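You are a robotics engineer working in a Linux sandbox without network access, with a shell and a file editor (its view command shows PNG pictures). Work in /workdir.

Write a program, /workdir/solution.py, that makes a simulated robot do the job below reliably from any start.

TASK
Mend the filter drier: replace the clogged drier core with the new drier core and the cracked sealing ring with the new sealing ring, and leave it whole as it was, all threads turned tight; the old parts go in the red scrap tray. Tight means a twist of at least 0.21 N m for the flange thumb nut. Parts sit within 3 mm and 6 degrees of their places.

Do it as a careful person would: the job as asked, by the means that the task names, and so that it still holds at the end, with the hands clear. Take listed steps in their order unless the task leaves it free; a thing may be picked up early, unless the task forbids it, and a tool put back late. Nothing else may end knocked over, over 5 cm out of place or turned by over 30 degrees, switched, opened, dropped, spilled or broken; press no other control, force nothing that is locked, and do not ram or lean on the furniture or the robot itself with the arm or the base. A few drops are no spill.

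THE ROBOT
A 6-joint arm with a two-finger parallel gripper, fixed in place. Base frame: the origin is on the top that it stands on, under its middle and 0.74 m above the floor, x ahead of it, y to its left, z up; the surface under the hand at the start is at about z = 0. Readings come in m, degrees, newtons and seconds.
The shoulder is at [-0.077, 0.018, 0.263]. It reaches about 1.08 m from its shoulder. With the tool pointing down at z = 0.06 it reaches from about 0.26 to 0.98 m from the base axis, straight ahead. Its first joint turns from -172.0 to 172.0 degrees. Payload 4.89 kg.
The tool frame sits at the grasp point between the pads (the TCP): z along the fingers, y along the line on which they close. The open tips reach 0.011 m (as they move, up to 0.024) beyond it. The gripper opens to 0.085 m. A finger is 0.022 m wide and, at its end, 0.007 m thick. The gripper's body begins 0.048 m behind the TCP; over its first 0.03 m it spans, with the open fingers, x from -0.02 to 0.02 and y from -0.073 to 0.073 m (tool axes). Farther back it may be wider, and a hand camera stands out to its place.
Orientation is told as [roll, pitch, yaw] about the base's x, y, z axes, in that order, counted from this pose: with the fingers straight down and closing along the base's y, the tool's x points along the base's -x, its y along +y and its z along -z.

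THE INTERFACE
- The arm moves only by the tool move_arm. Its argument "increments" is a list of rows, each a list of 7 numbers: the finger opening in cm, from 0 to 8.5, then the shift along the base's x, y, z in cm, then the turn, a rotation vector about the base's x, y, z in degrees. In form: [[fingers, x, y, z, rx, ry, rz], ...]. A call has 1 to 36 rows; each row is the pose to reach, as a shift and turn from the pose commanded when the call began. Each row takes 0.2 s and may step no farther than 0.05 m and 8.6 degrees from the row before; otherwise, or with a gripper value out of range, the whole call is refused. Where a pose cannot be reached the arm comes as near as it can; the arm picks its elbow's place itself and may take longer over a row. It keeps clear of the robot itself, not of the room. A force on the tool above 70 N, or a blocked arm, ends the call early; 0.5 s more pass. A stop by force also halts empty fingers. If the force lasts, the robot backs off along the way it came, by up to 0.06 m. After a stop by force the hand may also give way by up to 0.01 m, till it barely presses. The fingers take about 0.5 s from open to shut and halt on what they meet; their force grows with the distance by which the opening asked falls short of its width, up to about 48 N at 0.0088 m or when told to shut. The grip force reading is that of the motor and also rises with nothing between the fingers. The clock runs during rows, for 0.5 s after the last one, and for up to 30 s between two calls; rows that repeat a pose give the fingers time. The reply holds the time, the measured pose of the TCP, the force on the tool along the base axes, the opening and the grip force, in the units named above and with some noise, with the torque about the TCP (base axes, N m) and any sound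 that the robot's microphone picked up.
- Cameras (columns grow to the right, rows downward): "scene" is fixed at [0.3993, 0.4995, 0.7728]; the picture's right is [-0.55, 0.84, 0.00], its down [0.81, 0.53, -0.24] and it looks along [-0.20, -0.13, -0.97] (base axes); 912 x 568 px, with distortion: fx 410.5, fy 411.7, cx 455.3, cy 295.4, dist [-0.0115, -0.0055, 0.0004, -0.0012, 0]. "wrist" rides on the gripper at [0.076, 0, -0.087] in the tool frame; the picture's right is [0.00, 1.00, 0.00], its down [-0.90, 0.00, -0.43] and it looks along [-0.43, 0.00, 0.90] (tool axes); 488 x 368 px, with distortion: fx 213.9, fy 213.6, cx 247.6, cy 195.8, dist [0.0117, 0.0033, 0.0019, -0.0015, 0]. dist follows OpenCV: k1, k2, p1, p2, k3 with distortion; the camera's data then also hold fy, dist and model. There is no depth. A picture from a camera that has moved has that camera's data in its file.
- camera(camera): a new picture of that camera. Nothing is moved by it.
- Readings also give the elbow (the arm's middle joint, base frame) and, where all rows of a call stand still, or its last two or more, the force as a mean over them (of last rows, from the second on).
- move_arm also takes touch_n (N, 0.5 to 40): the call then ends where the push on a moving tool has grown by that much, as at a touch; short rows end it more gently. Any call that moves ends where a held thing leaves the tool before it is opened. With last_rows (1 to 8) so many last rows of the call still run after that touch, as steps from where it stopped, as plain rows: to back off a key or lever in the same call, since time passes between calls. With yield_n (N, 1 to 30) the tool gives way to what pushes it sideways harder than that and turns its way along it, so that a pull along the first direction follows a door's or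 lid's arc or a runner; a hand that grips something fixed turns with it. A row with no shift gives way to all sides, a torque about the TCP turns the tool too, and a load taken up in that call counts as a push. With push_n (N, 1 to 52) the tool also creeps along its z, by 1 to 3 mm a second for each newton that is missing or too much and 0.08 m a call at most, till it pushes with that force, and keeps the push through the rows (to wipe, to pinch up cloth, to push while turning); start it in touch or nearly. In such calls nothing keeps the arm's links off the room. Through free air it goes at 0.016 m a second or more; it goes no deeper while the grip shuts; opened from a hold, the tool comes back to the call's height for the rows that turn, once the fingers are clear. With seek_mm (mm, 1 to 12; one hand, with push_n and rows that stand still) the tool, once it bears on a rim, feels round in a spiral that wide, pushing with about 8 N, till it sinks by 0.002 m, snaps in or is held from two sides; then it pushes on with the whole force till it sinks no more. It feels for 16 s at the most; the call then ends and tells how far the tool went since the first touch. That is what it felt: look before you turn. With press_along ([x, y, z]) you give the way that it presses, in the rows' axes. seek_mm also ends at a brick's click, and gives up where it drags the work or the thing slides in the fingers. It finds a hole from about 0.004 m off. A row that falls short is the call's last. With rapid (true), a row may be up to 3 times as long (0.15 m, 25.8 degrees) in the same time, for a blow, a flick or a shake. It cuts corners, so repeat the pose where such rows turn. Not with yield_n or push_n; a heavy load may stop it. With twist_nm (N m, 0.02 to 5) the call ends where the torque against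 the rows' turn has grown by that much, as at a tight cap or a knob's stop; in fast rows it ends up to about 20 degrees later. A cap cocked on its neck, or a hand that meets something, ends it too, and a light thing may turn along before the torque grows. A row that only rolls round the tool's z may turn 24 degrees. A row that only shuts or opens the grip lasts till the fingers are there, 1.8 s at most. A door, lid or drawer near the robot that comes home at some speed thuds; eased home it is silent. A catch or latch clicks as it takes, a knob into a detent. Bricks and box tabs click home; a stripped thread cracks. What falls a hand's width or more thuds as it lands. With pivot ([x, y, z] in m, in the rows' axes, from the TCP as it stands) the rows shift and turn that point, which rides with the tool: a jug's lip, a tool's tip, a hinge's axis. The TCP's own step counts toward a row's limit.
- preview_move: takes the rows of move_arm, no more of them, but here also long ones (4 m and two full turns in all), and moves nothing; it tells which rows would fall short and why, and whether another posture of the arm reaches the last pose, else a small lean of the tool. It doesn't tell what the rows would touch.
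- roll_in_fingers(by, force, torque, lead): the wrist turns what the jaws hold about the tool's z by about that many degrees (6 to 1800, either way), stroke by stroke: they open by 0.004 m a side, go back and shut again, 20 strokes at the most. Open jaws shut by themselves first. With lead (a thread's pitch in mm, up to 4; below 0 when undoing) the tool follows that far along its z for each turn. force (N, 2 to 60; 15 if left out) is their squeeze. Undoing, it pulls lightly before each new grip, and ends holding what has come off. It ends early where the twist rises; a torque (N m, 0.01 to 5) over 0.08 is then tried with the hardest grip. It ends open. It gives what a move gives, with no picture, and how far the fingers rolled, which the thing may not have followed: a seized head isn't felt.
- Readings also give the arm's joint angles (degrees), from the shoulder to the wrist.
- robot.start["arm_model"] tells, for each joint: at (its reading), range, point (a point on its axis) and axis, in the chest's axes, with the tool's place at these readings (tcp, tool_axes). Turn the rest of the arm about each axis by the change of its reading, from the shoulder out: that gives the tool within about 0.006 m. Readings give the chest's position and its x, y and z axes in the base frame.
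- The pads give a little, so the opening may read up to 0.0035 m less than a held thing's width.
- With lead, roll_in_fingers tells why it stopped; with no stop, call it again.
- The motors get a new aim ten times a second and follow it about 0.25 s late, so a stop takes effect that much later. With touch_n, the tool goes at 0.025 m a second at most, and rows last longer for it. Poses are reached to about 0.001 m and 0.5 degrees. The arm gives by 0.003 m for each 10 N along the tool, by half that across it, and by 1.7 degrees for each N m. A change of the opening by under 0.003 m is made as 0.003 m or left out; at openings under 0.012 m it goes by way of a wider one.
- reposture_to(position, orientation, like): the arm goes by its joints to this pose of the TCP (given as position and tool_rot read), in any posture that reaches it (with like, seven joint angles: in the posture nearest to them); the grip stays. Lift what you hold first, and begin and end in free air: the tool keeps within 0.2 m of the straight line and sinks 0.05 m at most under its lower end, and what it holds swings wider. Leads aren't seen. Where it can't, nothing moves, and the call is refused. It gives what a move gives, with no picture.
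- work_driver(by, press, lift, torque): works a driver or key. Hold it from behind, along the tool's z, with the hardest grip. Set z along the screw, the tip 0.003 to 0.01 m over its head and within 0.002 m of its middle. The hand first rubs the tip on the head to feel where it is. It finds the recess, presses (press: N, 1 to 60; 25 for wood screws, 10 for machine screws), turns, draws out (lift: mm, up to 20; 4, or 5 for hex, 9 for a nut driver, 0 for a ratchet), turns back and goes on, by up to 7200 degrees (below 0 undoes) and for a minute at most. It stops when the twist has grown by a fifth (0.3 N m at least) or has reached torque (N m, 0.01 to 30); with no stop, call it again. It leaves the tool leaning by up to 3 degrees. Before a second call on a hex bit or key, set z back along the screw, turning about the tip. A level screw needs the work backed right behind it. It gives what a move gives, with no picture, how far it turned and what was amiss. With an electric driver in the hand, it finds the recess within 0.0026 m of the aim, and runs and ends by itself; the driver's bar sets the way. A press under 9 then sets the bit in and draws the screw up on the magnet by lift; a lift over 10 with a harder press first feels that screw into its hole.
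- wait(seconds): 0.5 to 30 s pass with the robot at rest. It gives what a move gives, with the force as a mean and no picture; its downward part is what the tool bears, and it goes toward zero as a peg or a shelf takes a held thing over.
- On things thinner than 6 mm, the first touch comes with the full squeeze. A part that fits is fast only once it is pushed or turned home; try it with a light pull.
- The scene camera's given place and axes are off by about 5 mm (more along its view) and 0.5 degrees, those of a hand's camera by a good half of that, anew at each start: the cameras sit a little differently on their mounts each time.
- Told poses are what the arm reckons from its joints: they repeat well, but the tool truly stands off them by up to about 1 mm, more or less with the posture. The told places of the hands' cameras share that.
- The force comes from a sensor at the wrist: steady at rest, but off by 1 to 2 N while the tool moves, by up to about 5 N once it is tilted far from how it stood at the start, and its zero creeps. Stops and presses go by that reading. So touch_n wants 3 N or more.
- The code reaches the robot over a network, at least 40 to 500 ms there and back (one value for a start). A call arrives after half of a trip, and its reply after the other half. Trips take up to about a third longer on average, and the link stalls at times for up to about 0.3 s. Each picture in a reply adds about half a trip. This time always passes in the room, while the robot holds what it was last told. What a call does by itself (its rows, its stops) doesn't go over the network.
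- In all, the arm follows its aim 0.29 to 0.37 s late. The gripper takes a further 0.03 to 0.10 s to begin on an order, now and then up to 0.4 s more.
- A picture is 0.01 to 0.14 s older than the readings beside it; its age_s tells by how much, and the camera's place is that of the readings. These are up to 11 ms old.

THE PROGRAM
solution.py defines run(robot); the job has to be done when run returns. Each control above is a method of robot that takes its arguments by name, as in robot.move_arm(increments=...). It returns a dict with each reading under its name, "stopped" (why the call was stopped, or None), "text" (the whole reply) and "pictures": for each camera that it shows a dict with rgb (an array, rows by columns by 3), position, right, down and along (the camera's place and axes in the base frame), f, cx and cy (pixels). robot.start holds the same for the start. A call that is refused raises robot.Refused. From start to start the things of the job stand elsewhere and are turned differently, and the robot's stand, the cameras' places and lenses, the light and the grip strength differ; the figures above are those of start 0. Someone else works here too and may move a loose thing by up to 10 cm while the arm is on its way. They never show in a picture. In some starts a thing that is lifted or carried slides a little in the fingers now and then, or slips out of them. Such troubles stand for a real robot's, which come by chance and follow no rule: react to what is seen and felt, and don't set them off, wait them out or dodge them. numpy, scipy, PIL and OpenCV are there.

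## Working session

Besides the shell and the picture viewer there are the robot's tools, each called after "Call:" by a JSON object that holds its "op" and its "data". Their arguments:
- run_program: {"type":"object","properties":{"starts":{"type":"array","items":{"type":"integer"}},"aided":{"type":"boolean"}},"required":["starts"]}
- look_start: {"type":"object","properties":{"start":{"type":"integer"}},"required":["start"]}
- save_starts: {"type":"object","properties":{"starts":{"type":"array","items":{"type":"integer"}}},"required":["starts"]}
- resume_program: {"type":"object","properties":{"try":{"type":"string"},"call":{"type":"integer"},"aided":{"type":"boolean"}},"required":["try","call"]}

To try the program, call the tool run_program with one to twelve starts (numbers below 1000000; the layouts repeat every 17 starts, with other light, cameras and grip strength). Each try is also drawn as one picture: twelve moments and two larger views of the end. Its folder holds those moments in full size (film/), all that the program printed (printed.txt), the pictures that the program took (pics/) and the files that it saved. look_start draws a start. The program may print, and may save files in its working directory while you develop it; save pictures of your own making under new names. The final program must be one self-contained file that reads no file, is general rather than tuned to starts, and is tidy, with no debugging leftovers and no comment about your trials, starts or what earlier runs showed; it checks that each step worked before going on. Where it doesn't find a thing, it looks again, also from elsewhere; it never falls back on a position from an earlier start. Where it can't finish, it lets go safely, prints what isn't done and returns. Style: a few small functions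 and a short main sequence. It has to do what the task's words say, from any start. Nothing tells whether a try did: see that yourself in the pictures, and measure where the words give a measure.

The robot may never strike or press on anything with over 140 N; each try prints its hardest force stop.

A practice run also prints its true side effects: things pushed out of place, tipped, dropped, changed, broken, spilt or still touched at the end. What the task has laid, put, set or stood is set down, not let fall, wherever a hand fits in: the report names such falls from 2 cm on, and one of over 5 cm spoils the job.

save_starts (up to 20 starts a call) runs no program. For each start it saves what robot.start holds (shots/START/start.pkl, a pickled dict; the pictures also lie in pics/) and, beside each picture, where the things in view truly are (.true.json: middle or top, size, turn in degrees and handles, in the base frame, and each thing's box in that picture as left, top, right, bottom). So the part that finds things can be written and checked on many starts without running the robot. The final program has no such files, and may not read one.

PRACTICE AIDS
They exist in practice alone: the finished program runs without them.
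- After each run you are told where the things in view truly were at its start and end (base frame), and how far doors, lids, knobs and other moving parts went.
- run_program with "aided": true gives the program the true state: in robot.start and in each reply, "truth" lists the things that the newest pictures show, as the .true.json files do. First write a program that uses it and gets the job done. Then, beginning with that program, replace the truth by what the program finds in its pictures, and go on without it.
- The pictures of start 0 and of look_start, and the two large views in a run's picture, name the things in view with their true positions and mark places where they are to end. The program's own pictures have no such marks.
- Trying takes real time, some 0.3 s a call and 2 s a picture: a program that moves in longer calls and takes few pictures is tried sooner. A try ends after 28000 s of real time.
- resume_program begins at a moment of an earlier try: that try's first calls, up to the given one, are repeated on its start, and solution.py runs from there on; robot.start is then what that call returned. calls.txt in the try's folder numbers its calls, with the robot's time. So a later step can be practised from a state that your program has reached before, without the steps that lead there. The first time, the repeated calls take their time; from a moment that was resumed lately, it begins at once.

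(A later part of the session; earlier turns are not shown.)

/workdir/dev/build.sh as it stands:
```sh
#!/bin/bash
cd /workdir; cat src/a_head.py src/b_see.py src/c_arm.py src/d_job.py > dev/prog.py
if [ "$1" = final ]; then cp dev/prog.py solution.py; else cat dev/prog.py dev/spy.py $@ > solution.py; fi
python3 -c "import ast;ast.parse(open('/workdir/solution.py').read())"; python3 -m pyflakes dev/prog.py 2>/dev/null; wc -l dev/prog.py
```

Call:
{"op": "run_program", "data": {"starts": [455,431,434,418,435,416,447,307,117,413,411,444], "aided": true}}

```text
start 455: the program ran to its end; ended at 53 s after 21 calls; force stops 0; side effects: none; picture: runs/042_start455/film.png
truly, at the start (base frame, m): new drier core middle [0.271, -0.395, 0.038], turned -151.0 degrees; new sealing ring middle [0.111, -0.59, 0.004], turned 173.0 degrees; drier shell middle [0.28, -0.59, 0.103], turned -90.0 degrees; flange thumb nut middle [0.28, -0.534, 0.058], turned -90.0 degrees; flange thumb nut middle [0.28, -0.646, 0.058], turned -90.0 degrees; scrap top [0.28, -0.85, 0.004], turned -90.0 degrees
truly, at the end (base frame, m): new drier core middle [0.271, -0.395, 0.038], turned -151.0 degrees; new sealing ring middle [0.111, -0.59, 0.004], turned 173.0 degrees; drier shell middle [0.28, -0.59, 0.103], turned -90.0 degrees; flange thumb nut middle [0.28, -0.534, 0.058], turned -90.0 degrees; flange thumb nut middle [0.28, -0.646, 0.058], turned -90.0 degrees; scrap top [0.28, -0.85, 0.004], turned -90.0 degrees; red scrap tray middle [0.28, -0.85, 0.015], turned -90.0 degrees
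Done: the drier is mended and the old parts are in the scrap tray.

start 431: the program ran to its end; ended at 50 s after 21 calls; force stops 0; side effects: none; picture: runs/042_start431/film.png
truly, at the start (base frame, m): new drier core middle [0.167, -0.403, 0.038], turned 62.0 degrees; new sealing ring middle [0.359, -0.432, 0.004], turned -55.0 degrees; drier shell middle [0.28, -0.59, 0.103], turned -90.0 degrees; flange thumb nut middle [0.28, -0.534, 0.058], turned -90.0 degrees; flange thumb nut middle [0.28, -0.646, 0.058], turned -90.0 degrees; scrap top [0.28, -0.85, 0.004], turned -90.0 degrees
truly, at the end (base frame, m): new drier core middle [0.167, -0.403, 0.038], turned 62.0 degrees; new sealing ring middle [0.359, -0.432, 0.004], turned -55.0 degrees; drier shell middle [0.28, -0.59, 0.103], turned -90.0 degrees; flange thumb nut middle [0.28, -0.534, 0.058], turned -90.0 degrees; flange thumb nut middle [0.28, -0.646, 0.058], turned -90.0 degrees; scrap top [0.28, -0.85, 0.004], turned -90.0 degrees; red scrap tray middle [0.28, -0.85, 0.015], turned -90.0 degrees
Done: the drier is mended and the old parts are in the scrap tray.

start 434: the program ran to its end; ended at 53 s after 21 calls; force stops 0; side effects: none; picture: runs/042_start434/film.png
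truly, at the start (base frame, m): new drier core middle [0.3, -0.419, 0.038], turned 22.0 degrees; new sealing ring middle [0.306, -0.302, 0.004], turned -102.0 degrees; drier shell middle [0.28, -0.59, 0.103], turned -90.0 degrees; flange thumb nut middle [0.28, -0.534, 0.058], turned -90.0 degrees; flange thumb nut middle [0.28, -0.646, 0.058], turned -90.0 degrees; scrap top [0.28, -0.85, 0.004], turned -90.0 degrees
truly, at the end (base frame, m): new drier core middle [0.3, -0.419, 0.038], turned 22.0 degrees; new sealing ring middle [0.306, -0.302, 0.004], turned -102.0 degrees; drier shell middle [0.28, -0.59, 0.103], turned -90.0 degrees; flange thumb nut middle [0.28, -0.534, 0.058], turned -90.0 degrees; flange thumb nut middle [0.28, -0.646, 0.058], turned -90.0 degrees; scrap top [0.28, -0.85, 0.004], turned -90.0 degrees; drier leaflet middle [0.644, -0.59, 0.243], turned -90.0 degrees; red scrap tray middle [0.28, -0.85, 0.015], turned -90.0 degrees
Done: the drier is mended and the old parts are in the scrap tray.

start 418: the program ran to its end; ended at 47 s after 20 calls; force stops 0; side effects: none; picture: runs/042_start418/film.png
truly, at the start (base frame, m): new drier core middle [0.46, -0.487, 0.038], turned 164.0 degrees; new sealing ring middle [0.414, -0.334, 0.004], turned -111.0 degrees; drier shell middle [0.28, -0.59, 0.103], turned -90.0 degrees; flange thumb nut middle [0.28, -0.534, 0.058], turned -90.0 degrees; flange thumb nut middle [0.28, -0.646, 0.058], turned -90.0 degrees; scrap top [0.28, -0.85, 0.004], turned -90.0 degrees
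truly, at the end (base frame, m): new drier core middle [0.46, -0.487, 0.038], turned 164.0 degrees; new sealing ring middle [0.414, -0.334, 0.004], turned -111.0 degrees; drier shell middle [0.28, -0.59, 0.103], turned -90.0 degrees; flange thumb nut middle [0.28, -0.534, 0.058], turned -90.0 degrees; flange thumb nut middle [0.28, -0.646, 0.058], turned -90.0 degrees; scrap top [0.28, -0.85, 0.004], turned -90.0 degrees; drier leaflet middle [0.644, -0.59, 0.243], turned -90.0 degrees; red scrap tray middle [0.28, -0.85, 0.015], turned -90.0 degrees
Done: the drier is mended and the old parts are in the scrap tray.

start 435: the program ran to its end; ended at 47 s after 20 calls; force stops 0; side effects: none; picture: runs/042_start435/film.png
truly, at the start (base frame, m): new drier core middle [0.46, -0.487, 0.038], turned 164.0 degrees; new sealing ring middle [0.414, -0.334, 0.004], turned -111.0 degrees; drier shell middle [0.28, -0.59, 0.103], turned -90.0 degrees; flange thumb nut middle [0.28, -0.534, 0.058], turned -90.0 degrees; flange thumb nut middle [0.28, -0.646, 0.058], turned -90.0 degrees; scrap top [0.28, -0.85, 0.004], turned -90.0 degrees
truly, at the end (base frame, m): new drier core middle [0.46, -0.487, 0.038], turned 164.0 degrees; new sealing ring middle [0.414, -0.334, 0.004], turned -111.0 degrees; drier shell middle [0.28, -0.59, 0.103], turned -90.0 degrees; flange thumb nut middle [0.28, -0.534, 0.058], turned -90.0 degrees; flange thumb nut middle [0.28, -0.646, 0.058], turned -90.0 degrees; scrap top [0.28, -0.85, 0.004], turned -90.0 degrees; drier leaflet middle [0.644, -0.59, 0.243], turned -90.0 degrees; red scrap tray middle [0.28, -0.85, 0.015], turned -90.0 degrees
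Done: the drier is mended and the old parts are in the scrap tray.

start 416: the program ran to its end; ended at 47 s after 20 calls; force stops 0; side effects: none; picture: runs/042_start416/film.png
truly, at the start (base frame, m): new drier core middle [0.299, 0.362, 0.038], turned 174.0 degrees; new sealing ring middle [0.071, 0.396, 0.004], turned -91.0 degrees; drier shell middle [0.22, 0.54, 0.103], turned 90.0 degrees; flange thumb nut middle [0.22, 0.484, 0.058], turned 90.0 degrees; flange thumb nut middle [0.22, 0.596, 0.058], turned 90.0 degrees; scrap top [0.22, 0.8, 0.004], turned 90.0 degrees
truly, at the end (base frame, m): new drier core middle [0.299, 0.362, 0.038], turned 174.0 degrees; new sealing ring middle [0.071, 0.396, 0.004], turned -91.0 degrees; drier shell middle [0.22, 0.54, 0.103], turned 90.0 degrees; flange thumb nut middle [0.22, 0.484, 0.058], turned 90.0 degrees; flange thumb nut middle [0.22, 0.596, 0.058], turned 90.0 degrees; scrap top [0.22, 0.8, 0.004], turned 90.0 degrees; drier leaflet middle [-0.14, 0.542, 0.243], turned 92.0 degrees; red scrap tray middle [0.22, 0.8, 0.015], turned 90.0 degrees
Done: the drier is mended and the old parts are in the scrap tray.

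start 447: the program ran to its end; ended at 53 s after 21 calls; force stops 0; side effects: none; picture: runs/042_start447/film.png
truly, at the start (base frame, m): new drier core middle [0.244, 0.713, 0.038], turned 121.0 degrees; new sealing ring middle [0.357, 0.615, 0.004], turned 154.0 degrees; drier shell middle [0.169, 0.59, 0.103], turned 90.0 degrees; flange thumb nut middle [0.169, 0.534, 0.058], turned 90.0 degrees; flange thumb nut middle [0.169, 0.646, 0.058], turned 90.0 degrees; scrap top [0.169, 0.85, 0.004], turned 90.0 degrees
truly, at the end (base frame, m): new drier core middle [0.244, 0.713, 0.038], turned 121.0 degrees; new sealing ring middle [0.357, 0.615, 0.004], turned 154.0 degrees; drier shell middle [0.169, 0.59, 0.103], turned 90.0 degrees; flange thumb nut middle [0.169, 0.534, 0.058], turned 90.0 degrees; flange thumb nut middle [0.169, 0.646, 0.058], turned 90.0 degrees; scrap top [0.169, 0.85, 0.004], turned 90.0 degrees; red scrap tray middle [0.169, 0.85, 0.015], turned 90.0 degrees
Done: the drier is mended and the old parts are in the scrap tray.

start 307: the program ran to its end; ended at 57 s after 22 calls; force stops 0; side effects: none; picture: runs/042_start307/film.png
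truly, at the start (base frame, m): new drier core middle [0.113, 0.394, 0.038], turned 25.0 degrees; new sealing ring middle [0.175, 0.665, 0.004], turned 100.0 degrees; drier shell middle [0.22, 0.54, 0.103], turned 90.0 degrees; flange thumb nut middle [0.22, 0.484, 0.058], turned 90.0 degrees; flange thumb nut middle [0.22, 0.596, 0.058], turned 90.0 degrees; scrap top [0.22, 0.8, 0.004], turned 90.0 degrees; drier leaflet middle [-0.144, 0.54, 0.243], turned 90.0 degrees
truly, at the end (base frame, m): new drier core middle [0.113, 0.394, 0.038], turned 25.0 degrees; new sealing ring middle [0.175, 0.665, 0.004], turned 100.0 degrees; drier shell middle [0.22, 0.54, 0.103], turned 90.0 degrees; flange thumb nut middle [0.22, 0.484, 0.058], turned 90.0 degrees; flange thumb nut middle [0.22, 0.596, 0.058], turned 90.0 degrees; scrap top [0.22, 0.8, 0.004], turned 90.0 degrees; drier leaflet middle [-0.144, 0.54, 0.243], turned 90.0 degrees; red scrap tray middle [0.22, 0.8, 0.015], turned 90.0 degrees
Done: the drier is mended and the old parts are in the scrap tray.

start 117: the program ran to its end; ended at 51 s after 21 calls; force stops 0; side effects: none; picture: runs/042_start117/film.png
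truly, at the start (base frame, m): new drier core middle [0.354, 0.277, 0.038], turned 43.0 degrees; new sealing ring middle [0.269, 0.319, 0.004], turned 20.0 degrees; drier shell middle [0.502, 0.332, 0.103], turned 45.0 degrees; flange thumb nut middle [0.462, 0.293, 0.058], turned 45.0 degrees; flange thumb nut middle [0.542, 0.372, 0.058], turned 45.0 degrees; scrap top [0.686, 0.516, 0.004], turned 45.0 degrees; drier leaflet middle [0.245, 0.59, 0.243], turned 45.0 degrees
truly, at the end (base frame, m): new drier core middle [0.354, 0.277, 0.038], turned 43.0 degrees; new sealing ring middle [0.269, 0.319, 0.004], turned 20.0 degrees; drier shell middle [0.502, 0.332, 0.103], turned 45.0 degrees; flange thumb nut middle [0.462, 0.293, 0.058], turned 45.0 degrees; flange thumb nut middle [0.542, 0.372, 0.058], turned 45.0 degrees; scrap top [0.686, 0.516, 0.004], turned 45.0 degrees; drier leaflet middle [0.245, 0.59, 0.243], turned 45.0 degrees; red scrap tray middle [0.686, 0.516, 0.015], turned 45.0 degrees
Done: the drier is mended and the old parts are in the scrap tray.

start 413: the program ran to its end; ended at 50 s after 21 calls; force stops 0; side effects: none; picture: runs/042_start413/film.png
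truly, at the start (base frame, m): new drier core middle [0.245, 0.713, 0.038], turned 121.0 degrees; new sealing ring middle [0.357, 0.615, 0.004], turned 154.0 degrees; drier shell middle [0.17, 0.59, 0.103], turned 90.0 degrees; flange thumb nut middle [0.17, 0.534, 0.058], turned 90.0 degrees; flange thumb nut middle [0.17, 0.646, 0.058], turned 90.0 degrees; scrap top [0.17, 0.85, 0.004], turned 90.0 degrees; drier leaflet middle [-0.194, 0.59, 0.243], turned 90.0 degrees
truly, at the end (base frame, m): new drier core middle [0.245, 0.713, 0.038], turned 121.0 degrees; new sealing ring middle [0.357, 0.615, 0.004], turned 154.0 degrees; drier shell middle [0.17, 0.59, 0.103], turned 90.0 degrees; flange thumb nut middle [0.17, 0.534, 0.058], turned 90.0 degrees; flange thumb nut middle [0.17, 0.646, 0.058], turned 90.0 degrees; scrap top [0.17, 0.85, 0.004], turned 90.0 degrees; drier leaflet middle [-0.194, 0.59, 0.243], turned 90.0 degrees; red scrap tray middle [0.17, 0.85, 0.015], turned 90.0 degrees
Done: the drier is mended and the old parts are in the scrap tray.

start 411: the program ran to its end; ended at 53 s after 21 calls; force stops 0; side effects: none; picture: runs/042_start411/film.png
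truly, at the start (base frame, m): new drier core middle [0.524, 0.031, 0.038], turned 130.0 degrees; new sealing ring middle [0.391, -0.194, 0.004], turned -51.0 degrees; drier shell middle [0.615, -0.219, 0.103], turned -45.0 degrees; flange thumb nut middle [0.576, -0.179, 0.058], turned -45.0 degrees; flange thumb nut middle [0.655, -0.259, 0.058], turned -45.0 degrees; scrap top [0.799, -0.403, 0.004], turned -45.0 degrees; drier leaflet middle [0.872, 0.038, 0.243], turned -45.0 degrees
truly, at the end (base frame, m): new drier core middle [0.524, 0.031, 0.038], turned 130.0 degrees; new sealing ring middle [0.391, -0.194, 0.004], turned -51.0 degrees; drier shell middle [0.615, -0.219, 0.103], turned -45.0 degrees; flange thumb nut middle [0.576, -0.179, 0.058], turned -45.0 degrees; flange thumb nut middle [0.655, -0.259, 0.058], turned -45.0 degrees; scrap top [0.799, -0.403, 0.004], turned -45.0 degrees; drier leaflet middle [0.872, 0.038, 0.243], turned -45.0 degrees; red scrap tray middle [0.799, -0.403, 0.015], turned -45.0 degrees
Done: the drier is mended and the old parts are in the scrap tray.

start 444: the program ran to its end; ended at 49 s after 21 calls; force stops 0; side effects: none; picture: runs/042_start444/film.png
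truly, at the start (base frame, m): new drier core middle [0.11, 0.72, 0.038], turned 1.0 degrees; new sealing ring middle [0.31, 0.449, 0.004], turned -85.0 degrees; drier shell middle [0.22, 0.59, 0.103], turned 90.0 degrees; flange thumb nut middle [0.22, 0.534, 0.058], turned 90.0 degrees; flange thumb nut middle [0.22, 0.646, 0.058], turned 90.0 degrees; scrap top [0.22, 0.85, 0.004], turned 90.0 degrees; drier leaflet middle [-0.144, 0.59, 0.243], turned 90.0 degrees
truly, at the end (base frame, m): new drier core middle [0.11, 0.72, 0.038], turned 1.0 degrees; new sealing ring middle [0.31, 0.449, 0.004], turned -85.0 degrees; drier shell middle [0.22, 0.59, 0.103], turned 90.0 degrees; flange thumb nut middle [0.22, 0.534, 0.058], turned 90.0 degrees; flange thumb nut middle [0.22, 0.646, 0.058], turned 90.0 degrees; scrap top [0.22, 0.85, 0.004], turned 90.0 degrees; drier leaflet middle [-0.144, 0.59, 0.243], turned 90.0 degrees; red scrap tray middle [0.22, 0.85, 0.015], turned 90.0 degrees
Done: the drier is mended and the old parts are in the scrap tray.
```

```bash
cd /workdir && grep -h "out of reach" runs/042_*/log.txt | cut -c1-200; dev/build.sh final && awk 'length>120{print FILENAME": "FNR": "length}' solution.py; tail -5 solution.py; rm -rf src_v2; cp -r src src_v2
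```

```text
1120 dev/prog.py
    if bench:
        try:
            let_go(arm, bench)
        except (Trouble, robot.Refused) as trouble:
            print(f"Not clear of the work: {trouble}.")
```

Call:
{"op": "run_program", "data": {"starts": [1000,1001,1002,1003,1004,1005,1006,1007,1008,1009,1010,1011]}}

```text
start 1000: the program ran to its end; ended at 1014 s after 276 calls; force stops 0; side effects: none; picture: runs/043_start1000/film.png
truly, at the start (base frame, m): new drier core middle [0.266, 0.396, 0.038], turned 37.0 degrees; new sealing ring middle [0.169, 0.33, 0.004], turned -84.0 degrees; drier shell middle [0.17, 0.49, 0.103], turned 90.0 degrees; flange thumb nut middle [0.17, 0.434, 0.058], turned 90.0 degrees; flange thumb nut middle [0.17, 0.546, 0.058], turned 90.0 degrees; scrap top [0.17, 0.75, 0.004], turned 90.0 degrees
truly, at the end (base frame, m): drier shell middle [0.17, 0.49, 0.103], turned 90.0 degrees; flange thumb nut middle [0.17, 0.434, 0.058], turned -168.0 degrees; flange thumb nut middle [0.17, 0.546, 0.058], turned -106.0 degrees; clogged drier core middle [0.17, 0.787, 0.042], turned 90.0 degrees; cracked sealing ring middle [0.17, 0.712, 0.008], turned 90.0 degrees; scrap top [0.17, 0.75, 0.004], turned 90.0 degrees; drier leaflet middle [-0.181, 0.488, 0.243], turned 90.0 degrees; red scrap tray middle [0.17, 0.75, 0.015], turned 90.0 degrees
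Done: the drier is mended and the old parts are in the scrap tray.

start 1001: the program ran to its end; ended at 976 s after 292 calls; force stops 0; side effects: none; picture: runs/043_start1001/film.png
truly, at the start (base frame, m): new drier core middle [0.354, 0.277, 0.038], turned 43.0 degrees; new sealing ring middle [0.269, 0.319, 0.004], turned 20.0 degrees; drier shell middle [0.502, 0.333, 0.103], turned 45.0 degrees; flange thumb nut middle [0.462, 0.293, 0.058], turned 45.0 degrees; flange thumb nut middle [0.541, 0.372, 0.058], turned 45.0 degrees; scrap top [0.686, 0.516, 0.004], turned 45.0 degrees; drier leaflet middle [0.245, 0.59, 0.243], turned 45.0 degrees
truly, at the end (base frame, m): drier shell middle [0.502, 0.333, 0.103], turned 45.0 degrees; flange thumb nut middle [0.462, 0.293, 0.058], turned -121.0 degrees; flange thumb nut middle [0.541, 0.372, 0.058], turned -107.0 degrees; clogged drier core middle [0.715, 0.546, 0.042], turned 45.0 degrees; cracked sealing ring middle [0.66, 0.491, 0.008], turned 45.0 degrees; scrap top [0.686, 0.517, 0.004], turned 45.0 degrees; drier leaflet middle [0.245, 0.59, 0.243], turned 45.0 degrees; red scrap tray middle [0.686, 0.517, 0.015], turned 45.0 degrees
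Trying again: the shell has moved.
Done: the drier is mended and the old parts are in the scrap tray.

start 1002: the program ran to its end; ended at 1152 s after 369 calls; force stops 0; side effects: none; picture: runs/043_start1002/film.png
truly, at the start (base frame, m): new drier core middle [0.333, -0.414, 0.038], turned -4.0 degrees; new sealing ring middle [0.412, -0.725, 0.004], turned 127.0 degrees; drier shell middle [0.28, -0.59, 0.103], turned -90.0 degrees; flange thumb nut middle [0.28, -0.534, 0.058], turned -90.0 degrees; flange thumb nut middle [0.28, -0.646, 0.058], turned -90.0 degrees; scrap top [0.28, -0.85, 0.004], turned -90.0 degrees
truly, at the end (base frame, m): drier shell middle [0.279, -0.591, 0.103], turned -90.0 degrees; flange thumb nut middle [0.28, -0.534, 0.058], turned 103.0 degrees; flange thumb nut middle [0.28, -0.646, 0.058], turned -51.0 degrees; clogged drier core middle [0.279, -0.89, 0.042], turned -90.0 degrees; cracked sealing ring middle [0.281, -0.812, 0.008], turned -90.0 degrees; scrap top [0.28, -0.85, 0.004], turned -90.0 degrees; drier leaflet middle [0.643, -0.59, 0.243], turned -90.0 degrees; red scrap tray middle [0.28, -0.85, 0.015], turned -90.0 degrees
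Trying again: the new core slipped.
Trying again: the new core had to be stood up.
Trying again: the shell has moved.
Done: the drier is mended and the old parts are in the scrap tray.

start 1003: the program ran to its end; ended at 1011 s after 281 calls; force stops 0; side effects: none; picture: runs/043_start1003/film.png
truly, at the start (base frame, m): new drier core middle [0.262, 0.361, 0.038], turned 111.0 degrees; new sealing ring middle [0.019, 0.611, 0.004], turned 176.0 degrees; drier shell middle [0.169, 0.59, 0.103], turned 90.0 degrees; flange thumb nut middle [0.169, 0.534, 0.058], turned 90.0 degrees; flange thumb nut middle [0.169, 0.646, 0.058], turned 90.0 degrees; scrap top [0.169, 0.85, 0.004], turned 90.0 degrees; drier leaflet middle [-0.194, 0.59, 0.243], turned 90.0 degrees
truly, at the end (base frame, m): drier shell middle [0.17, 0.59, 0.103], turned 90.0 degrees; flange thumb nut middle [0.169, 0.534, 0.058], turned -77.0 degrees; flange thumb nut middle [0.169, 0.646, 0.058], turned -63.0 degrees; clogged drier core middle [0.172, 0.901, 0.036], turned 90.0 degrees; cracked sealing ring middle [0.173, 0.814, 0.008], turned 90.0 degrees; scrap top [0.17, 0.852, 0.004], turned 90.0 degrees; drier leaflet middle [-0.194, 0.59, 0.243], turned 90.0 degrees; red scrap tray middle [0.17, 0.852, 0.015], turned 90.0 degrees
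Done: the drier is mended and the old parts are in the scrap tray.

start 1004: the program ran to its end; ended at 1513 s after 550 calls; force stops 0; side effects: none; picture: runs/043_start1004/film.png
truly, at the start (base frame, m): new drier core middle [0.113, 0.394, 0.038], turned 25.0 degrees; new sealing ring middle [0.175, 0.665, 0.004], turned 100.0 degrees; drier shell middle [0.22, 0.54, 0.103], turned 90.0 degrees; flange thumb nut middle [0.22, 0.484, 0.058], turned 90.0 degrees; flange thumb nut middle [0.22, 0.596, 0.058], turned 90.0 degrees; scrap top [0.22, 0.8, 0.004], turned 90.0 degrees
truly, at the end (base frame, m): drier shell middle [0.221, 0.541, 0.103], turned -90.0 degrees; flange thumb nut middle [0.22, 0.484, 0.058], turned -76.0 degrees; flange thumb nut middle [0.22, 0.596, 0.058], turned -67.0 degrees; clogged drier core middle [0.223, 0.835, 0.042], turned 90.0 degrees; cracked sealing ring middle [0.222, 0.762, 0.008], turned 90.0 degrees; scrap top [0.22, 0.8, 0.004], turned 90.0 degrees; drier leaflet middle [-0.144, 0.54, 0.243], turned 90.0 degrees; red scrap tray middle [0.22, 0.8, 0.015], turned 90.0 degrees
Trying again: the shell slipped.
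Trying again: the shell slipped.
Trying again: the shell had to be stood up.
Trying again: the shell slipped.
Trying again: the shell had to be stood up.
Trying again: the shell slipped.
Trying again: the lying shell slipped.
Trying again: the shell had to be stood up.
Trying again: the shell slipped.
Done: the drier is mended and the old parts are in the scrap tray.

start 1005: the program ran to its end; ended at 924 s after 279 calls; force stops 0; side effects: none; picture: runs/043_start1005/film.png
truly, at the start (base frame, m): new drier core middle [0.11, 0.72, 0.038], turned 1.0 degrees; new sealing ring middle [0.31, 0.449, 0.004], turned -85.0 degrees; drier shell middle [0.22, 0.59, 0.103], turned 90.0 degrees; flange thumb nut middle [0.22, 0.534, 0.058], turned 90.0 degrees; flange thumb nut middle [0.22, 0.646, 0.058], turned 90.0 degrees; scrap top [0.22, 0.85, 0.004], turned 90.0 degrees
truly, at the end (base frame, m): drier shell middle [0.22, 0.59, 0.103], turned 89.0 degrees; flange thumb nut middle [0.22, 0.534, 0.058], turned -77.0 degrees; flange thumb nut middle [0.22, 0.646, 0.058], turned -68.0 degrees; clogged drier core middle [0.224, 0.887, 0.042], turned 90.0 degrees; cracked sealing ring middle [0.222, 0.812, 0.008], turned 90.0 degrees; scrap top [0.22, 0.85, 0.004], turned 90.0 degrees; drier leaflet middle [-0.144, 0.59, 0.243], turned 90.0 degrees; red scrap tray middle [0.22, 0.85, 0.015], turned 90.0 degrees
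Done: the drier is mended and the old parts are in the scrap tray.

start 1006: the program ran to its end; ended at 1065 s after 288 calls; force stops 0; side effects: none; picture: runs/043_start1006/film.png
truly, at the start (base frame, m): new drier core middle [0.524, 0.031, 0.038], turned 130.0 degrees; new sealing ring middle [0.391, -0.194, 0.004], turned -51.0 degrees; drier shell middle [0.615, -0.219, 0.103], turned -45.0 degrees; flange thumb nut middle [0.576, -0.179, 0.058], turned -45.0 degrees; flange thumb nut middle [0.655, -0.259, 0.058], turned -45.0 degrees; cracked sealing ring middle [0.615, -0.219, 0.04], turned -45.0 degrees; scrap top [0.799, -0.403, 0.004], turned -45.0 degrees; drier leaflet middle [0.872, 0.038, 0.243], turned -45.0 degrees
truly, at the end (base frame, m): new sealing ring middle [0.615, -0.219, 0.04], turned -48.0 degrees; drier shell middle [0.616, -0.22, 0.103], turned -46.0 degrees; flange thumb nut middle [0.576, -0.179, 0.058], turned 116.0 degrees; flange thumb nut middle [0.655, -0.259, 0.058], turned 58.0 degrees; clogged drier core middle [0.825, -0.429, 0.042], turned -45.0 degrees; cracked sealing ring middle [0.773, -0.376, 0.008], turned -45.0 degrees; scrap top [0.799, -0.403, 0.004], turned -45.0 degrees; drier leaflet middle [0.872, 0.038, 0.243], turned -45.0 degrees; red scrap tray middle [0.799, -0.403, 0.015], turned -45.0 degrees
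Done: the drier is mended and the old parts are in the scrap tray.

start 1007: the program ran to its end; ended at 1071 s after 302 calls; force stops 0; side effects: fd seal old was dropped, not set down; picture: runs/043_start1007/film.png
truly, at the start (base frame, m): new drier core middle [0.558, -0.041, 0.038], turned 5.0 degrees; new sealing ring middle [0.541, -0.275, 0.004], turned 27.0 degrees; drier shell middle [0.615, -0.219, 0.103], turned -45.0 degrees; flange thumb nut middle [0.576, -0.18, 0.058], turned -45.0 degrees; flange thumb nut middle [0.655, -0.259, 0.058], turned -45.0 degrees; cracked sealing ring middle [0.615, -0.219, 0.04], turned -45.0 degrees; scrap top [0.799, -0.403, 0.004], turned -45.0 degrees
truly, at the end (base frame, m): new sealing ring middle [0.615, -0.22, 0.04], turned 28.0 degrees; drier shell middle [0.616, -0.219, 0.103], turned -45.0 degrees; flange thumb nut middle [0.576, -0.18, 0.058], turned 146.0 degrees; flange thumb nut middle [0.655, -0.259, 0.058], turned 41.0 degrees; clogged drier core middle [0.826, -0.43, 0.042], turned -45.0 degrees; cracked sealing ring middle [0.783, -0.357, 0.008], turned -165.0 degrees; scrap top [0.799, -0.403, 0.004], turned -45.0 degrees; drier leaflet middle [0.872, 0.038, 0.243], turned -45.0 degrees; red scrap tray middle [0.799, -0.403, 0.015], turned -45.0 degrees
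Trying again: the cracked ring slipped.
Trying again: the thumb nut has moved.
Done: the drier is mended and the old parts are in the scrap tray.

start 1008: the program ran to its end; ended at 981 s after 279 calls; force stops 0; side effects: none; picture: runs/043_start1008/film.png
truly, at the start (base frame, m): new drier core middle [0.245, 0.713, 0.038], turned 121.0 degrees; new sealing ring middle [0.357, 0.615, 0.004], turned 154.0 degrees; drier shell middle [0.17, 0.59, 0.103], turned 90.0 degrees; flange thumb nut middle [0.17, 0.534, 0.058], turned 90.0 degrees; flange thumb nut middle [0.17, 0.646, 0.058], turned 90.0 degrees; scrap top [0.17, 0.85, 0.004], turned 90.0 degrees; drier leaflet middle [-0.194, 0.59, 0.243], turned 90.0 degrees
truly, at the end (base frame, m): drier shell middle [0.17, 0.59, 0.103], turned 90.0 degrees; flange thumb nut middle [0.17, 0.534, 0.058], turned -41.0 degrees; flange thumb nut middle [0.17, 0.646, 0.058], turned -79.0 degrees; clogged drier core middle [0.168, 0.888, 0.042], turned 90.0 degrees; cracked sealing ring middle [0.169, 0.811, 0.008], turned 90.0 degrees; scrap top [0.17, 0.85, 0.004], turned 90.0 degrees; drier leaflet middle [-0.194, 0.59, 0.243], turned 90.0 degrees; red scrap tray middle [0.17, 0.85, 0.015], turned 90.0 degrees
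Done: the drier is mended and the old parts are in the scrap tray.

start 1009: the program ran to its end; ended at 1190 s after 381 calls; force stops 0; side effects: none; picture: runs/043_start1009/film.png
truly, at the start (base frame, m): new drier core middle [0.167, -0.403, 0.038], turned 62.0 degrees; new sealing ring middle [0.36, -0.432, 0.004], turned -55.0 degrees; drier shell middle [0.28, -0.59, 0.103], turned -90.0 degrees; flange thumb nut middle [0.28, -0.534, 0.058], turned -90.0 degrees; flange thumb nut middle [0.28, -0.646, 0.058], turned -90.0 degrees; scrap top [0.28, -0.85, 0.004], turned -90.0 degrees
truly, at the end (base frame, m): drier shell middle [0.28, -0.59, 0.103], turned -90.0 degrees; flange thumb nut middle [0.28, -0.534, 0.058], turned 101.0 degrees; flange thumb nut middle [0.28, -0.646, 0.058], turned -66.0 degrees; clogged drier core middle [0.279, -0.89, 0.042], turned -90.0 degrees; cracked sealing ring middle [0.278, -0.812, 0.008], turned -90.0 degrees; scrap top [0.28, -0.85, 0.004], turned -90.0 degrees; drier leaflet middle [0.644, -0.59, 0.243], turned -90.0 degrees; red scrap tray middle [0.28, -0.85, 0.015], turned -90.0 degrees
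Trying again: the shell slipped.
Trying again: the thumb nut slipped.
Trying again: the thumb nut slipped.
Trying again: the thumb nut had to be stood up.
Done: the drier is mended and the old parts are in the scrap tray.

start 1010: the program ran to its end; ended at 1206 s after 349 calls; force stops 0; side effects: none; picture: runs/043_start1010/film.png
truly, at the start (base frame, m): new drier core middle [0.535, 0.033, 0.038], turned 52.0 degrees; new sealing ring middle [0.346, -0.185, 0.004], turned -106.0 degrees; drier shell middle [0.615, -0.219, 0.103], turned -45.0 degrees; flange thumb nut middle [0.576, -0.179, 0.058], turned -45.0 degrees; flange thumb nut middle [0.655, -0.259, 0.058], turned -45.0 degrees; scrap top [0.799, -0.403, 0.004], turned -45.0 degrees
truly, at the end (base frame, m): drier shell middle [0.616, -0.219, 0.103], turned -45.0 degrees; flange thumb nut middle [0.576, -0.179, 0.058], turned 148.0 degrees; flange thumb nut middle [0.655, -0.259, 0.058], turned -126.0 degrees; clogged drier core middle [0.828, -0.431, 0.042], turned -45.0 degrees; cracked sealing ring middle [0.774, -0.376, 0.008], turned -45.0 degrees; scrap top [0.799, -0.403, 0.004], turned -45.0 degrees; drier leaflet middle [0.87, 0.04, 0.243], turned -45.0 degrees; red scrap tray middle [0.799, -0.403, 0.015], turned -45.0 degrees
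Trying again: the thumb nut slipped.
Trying again: the thumb nut had to be stood up.
Trying again: the thumb nut slipped.
Done: the drier is mended and the old parts are in the scrap tray.

start 1011: the program ran to its end; ended at 1061 s after 294 calls; force stops 0; side effects: none; picture: runs/043_start1011/film.png
truly, at the start (base frame, m): new drier core middle [0.299, 0.362, 0.038], turned 174.0 degrees; new sealing ring middle [0.071, 0.396, 0.004], turned -91.0 degrees; drier shell middle [0.22, 0.54, 0.103], turned 90.0 degrees; flange thumb nut middle [0.22, 0.484, 0.058], turned 90.0 degrees; flange thumb nut middle [0.22, 0.596, 0.058], turned 90.0 degrees; scrap top [0.22, 0.8, 0.004], turned 90.0 degrees; drier leaflet middle [-0.14, 0.542, 0.243], turned 92.0 degrees
truly, at the end (base frame, m): drier shell middle [0.22, 0.539, 0.103], turned 89.0 degrees; flange thumb nut middle [0.22, 0.484, 0.058], turned -73.0 degrees; flange thumb nut middle [0.22, 0.596, 0.058], turned -115.0 degrees; clogged drier core middle [0.22, 0.844, 0.042], turned 90.0 degrees; cracked sealing ring middle [0.22, 0.768, 0.008], turned 90.0 degrees; scrap top [0.22, 0.807, 0.004], turned 92.0 degrees; drier leaflet middle [-0.14, 0.542, 0.243], turned 92.0 degrees; red scrap tray middle [0.22, 0.807, 0.015], turned 92.0 degrees
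Trying again: the thumb nut slipped.
Trying again: the shell slipped.
Done: the drier is mended and the old parts are in the scrap tray.
```

```bash
cd /workdir && ls runs | tail -15 && ls runs/043_start1007 && cat runs/043_start1007/printed.txt && cat runs/043_start1003/printed.txt && cat runs/043_start1004/printed.txt
```

```text
042_start444
042_start447
042_start455
043_start1000
043_start1001
043_start1002
043_start1003
043_start1004
043_start1005
043_start1006
043_start1007
043_start1008
043_start1009
043_start1010
043_start1011
calls.txt
film
film.png
pics
printed.txt
solution.py
Trying again: the cracked ring slipped.
Trying again: the thumb nut has moved.
Done: the drier is mended and the old parts are in the scrap tray.
Done: the drier is mended and the old parts are in the scrap tray.
Trying again: the shell slipped.
Trying again: the shell slipped.
Trying again: the shell had to be stood up.
Trying again: the shell slipped.
Trying again: the shell had to be stood up.
Trying again: the shell slipped.
Trying again: the lying shell slipped.
Trying again: the shell had to be stood up.
Trying again: the shell slipped.
Done: the drier is mended and the old parts are in the scrap tray.
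```

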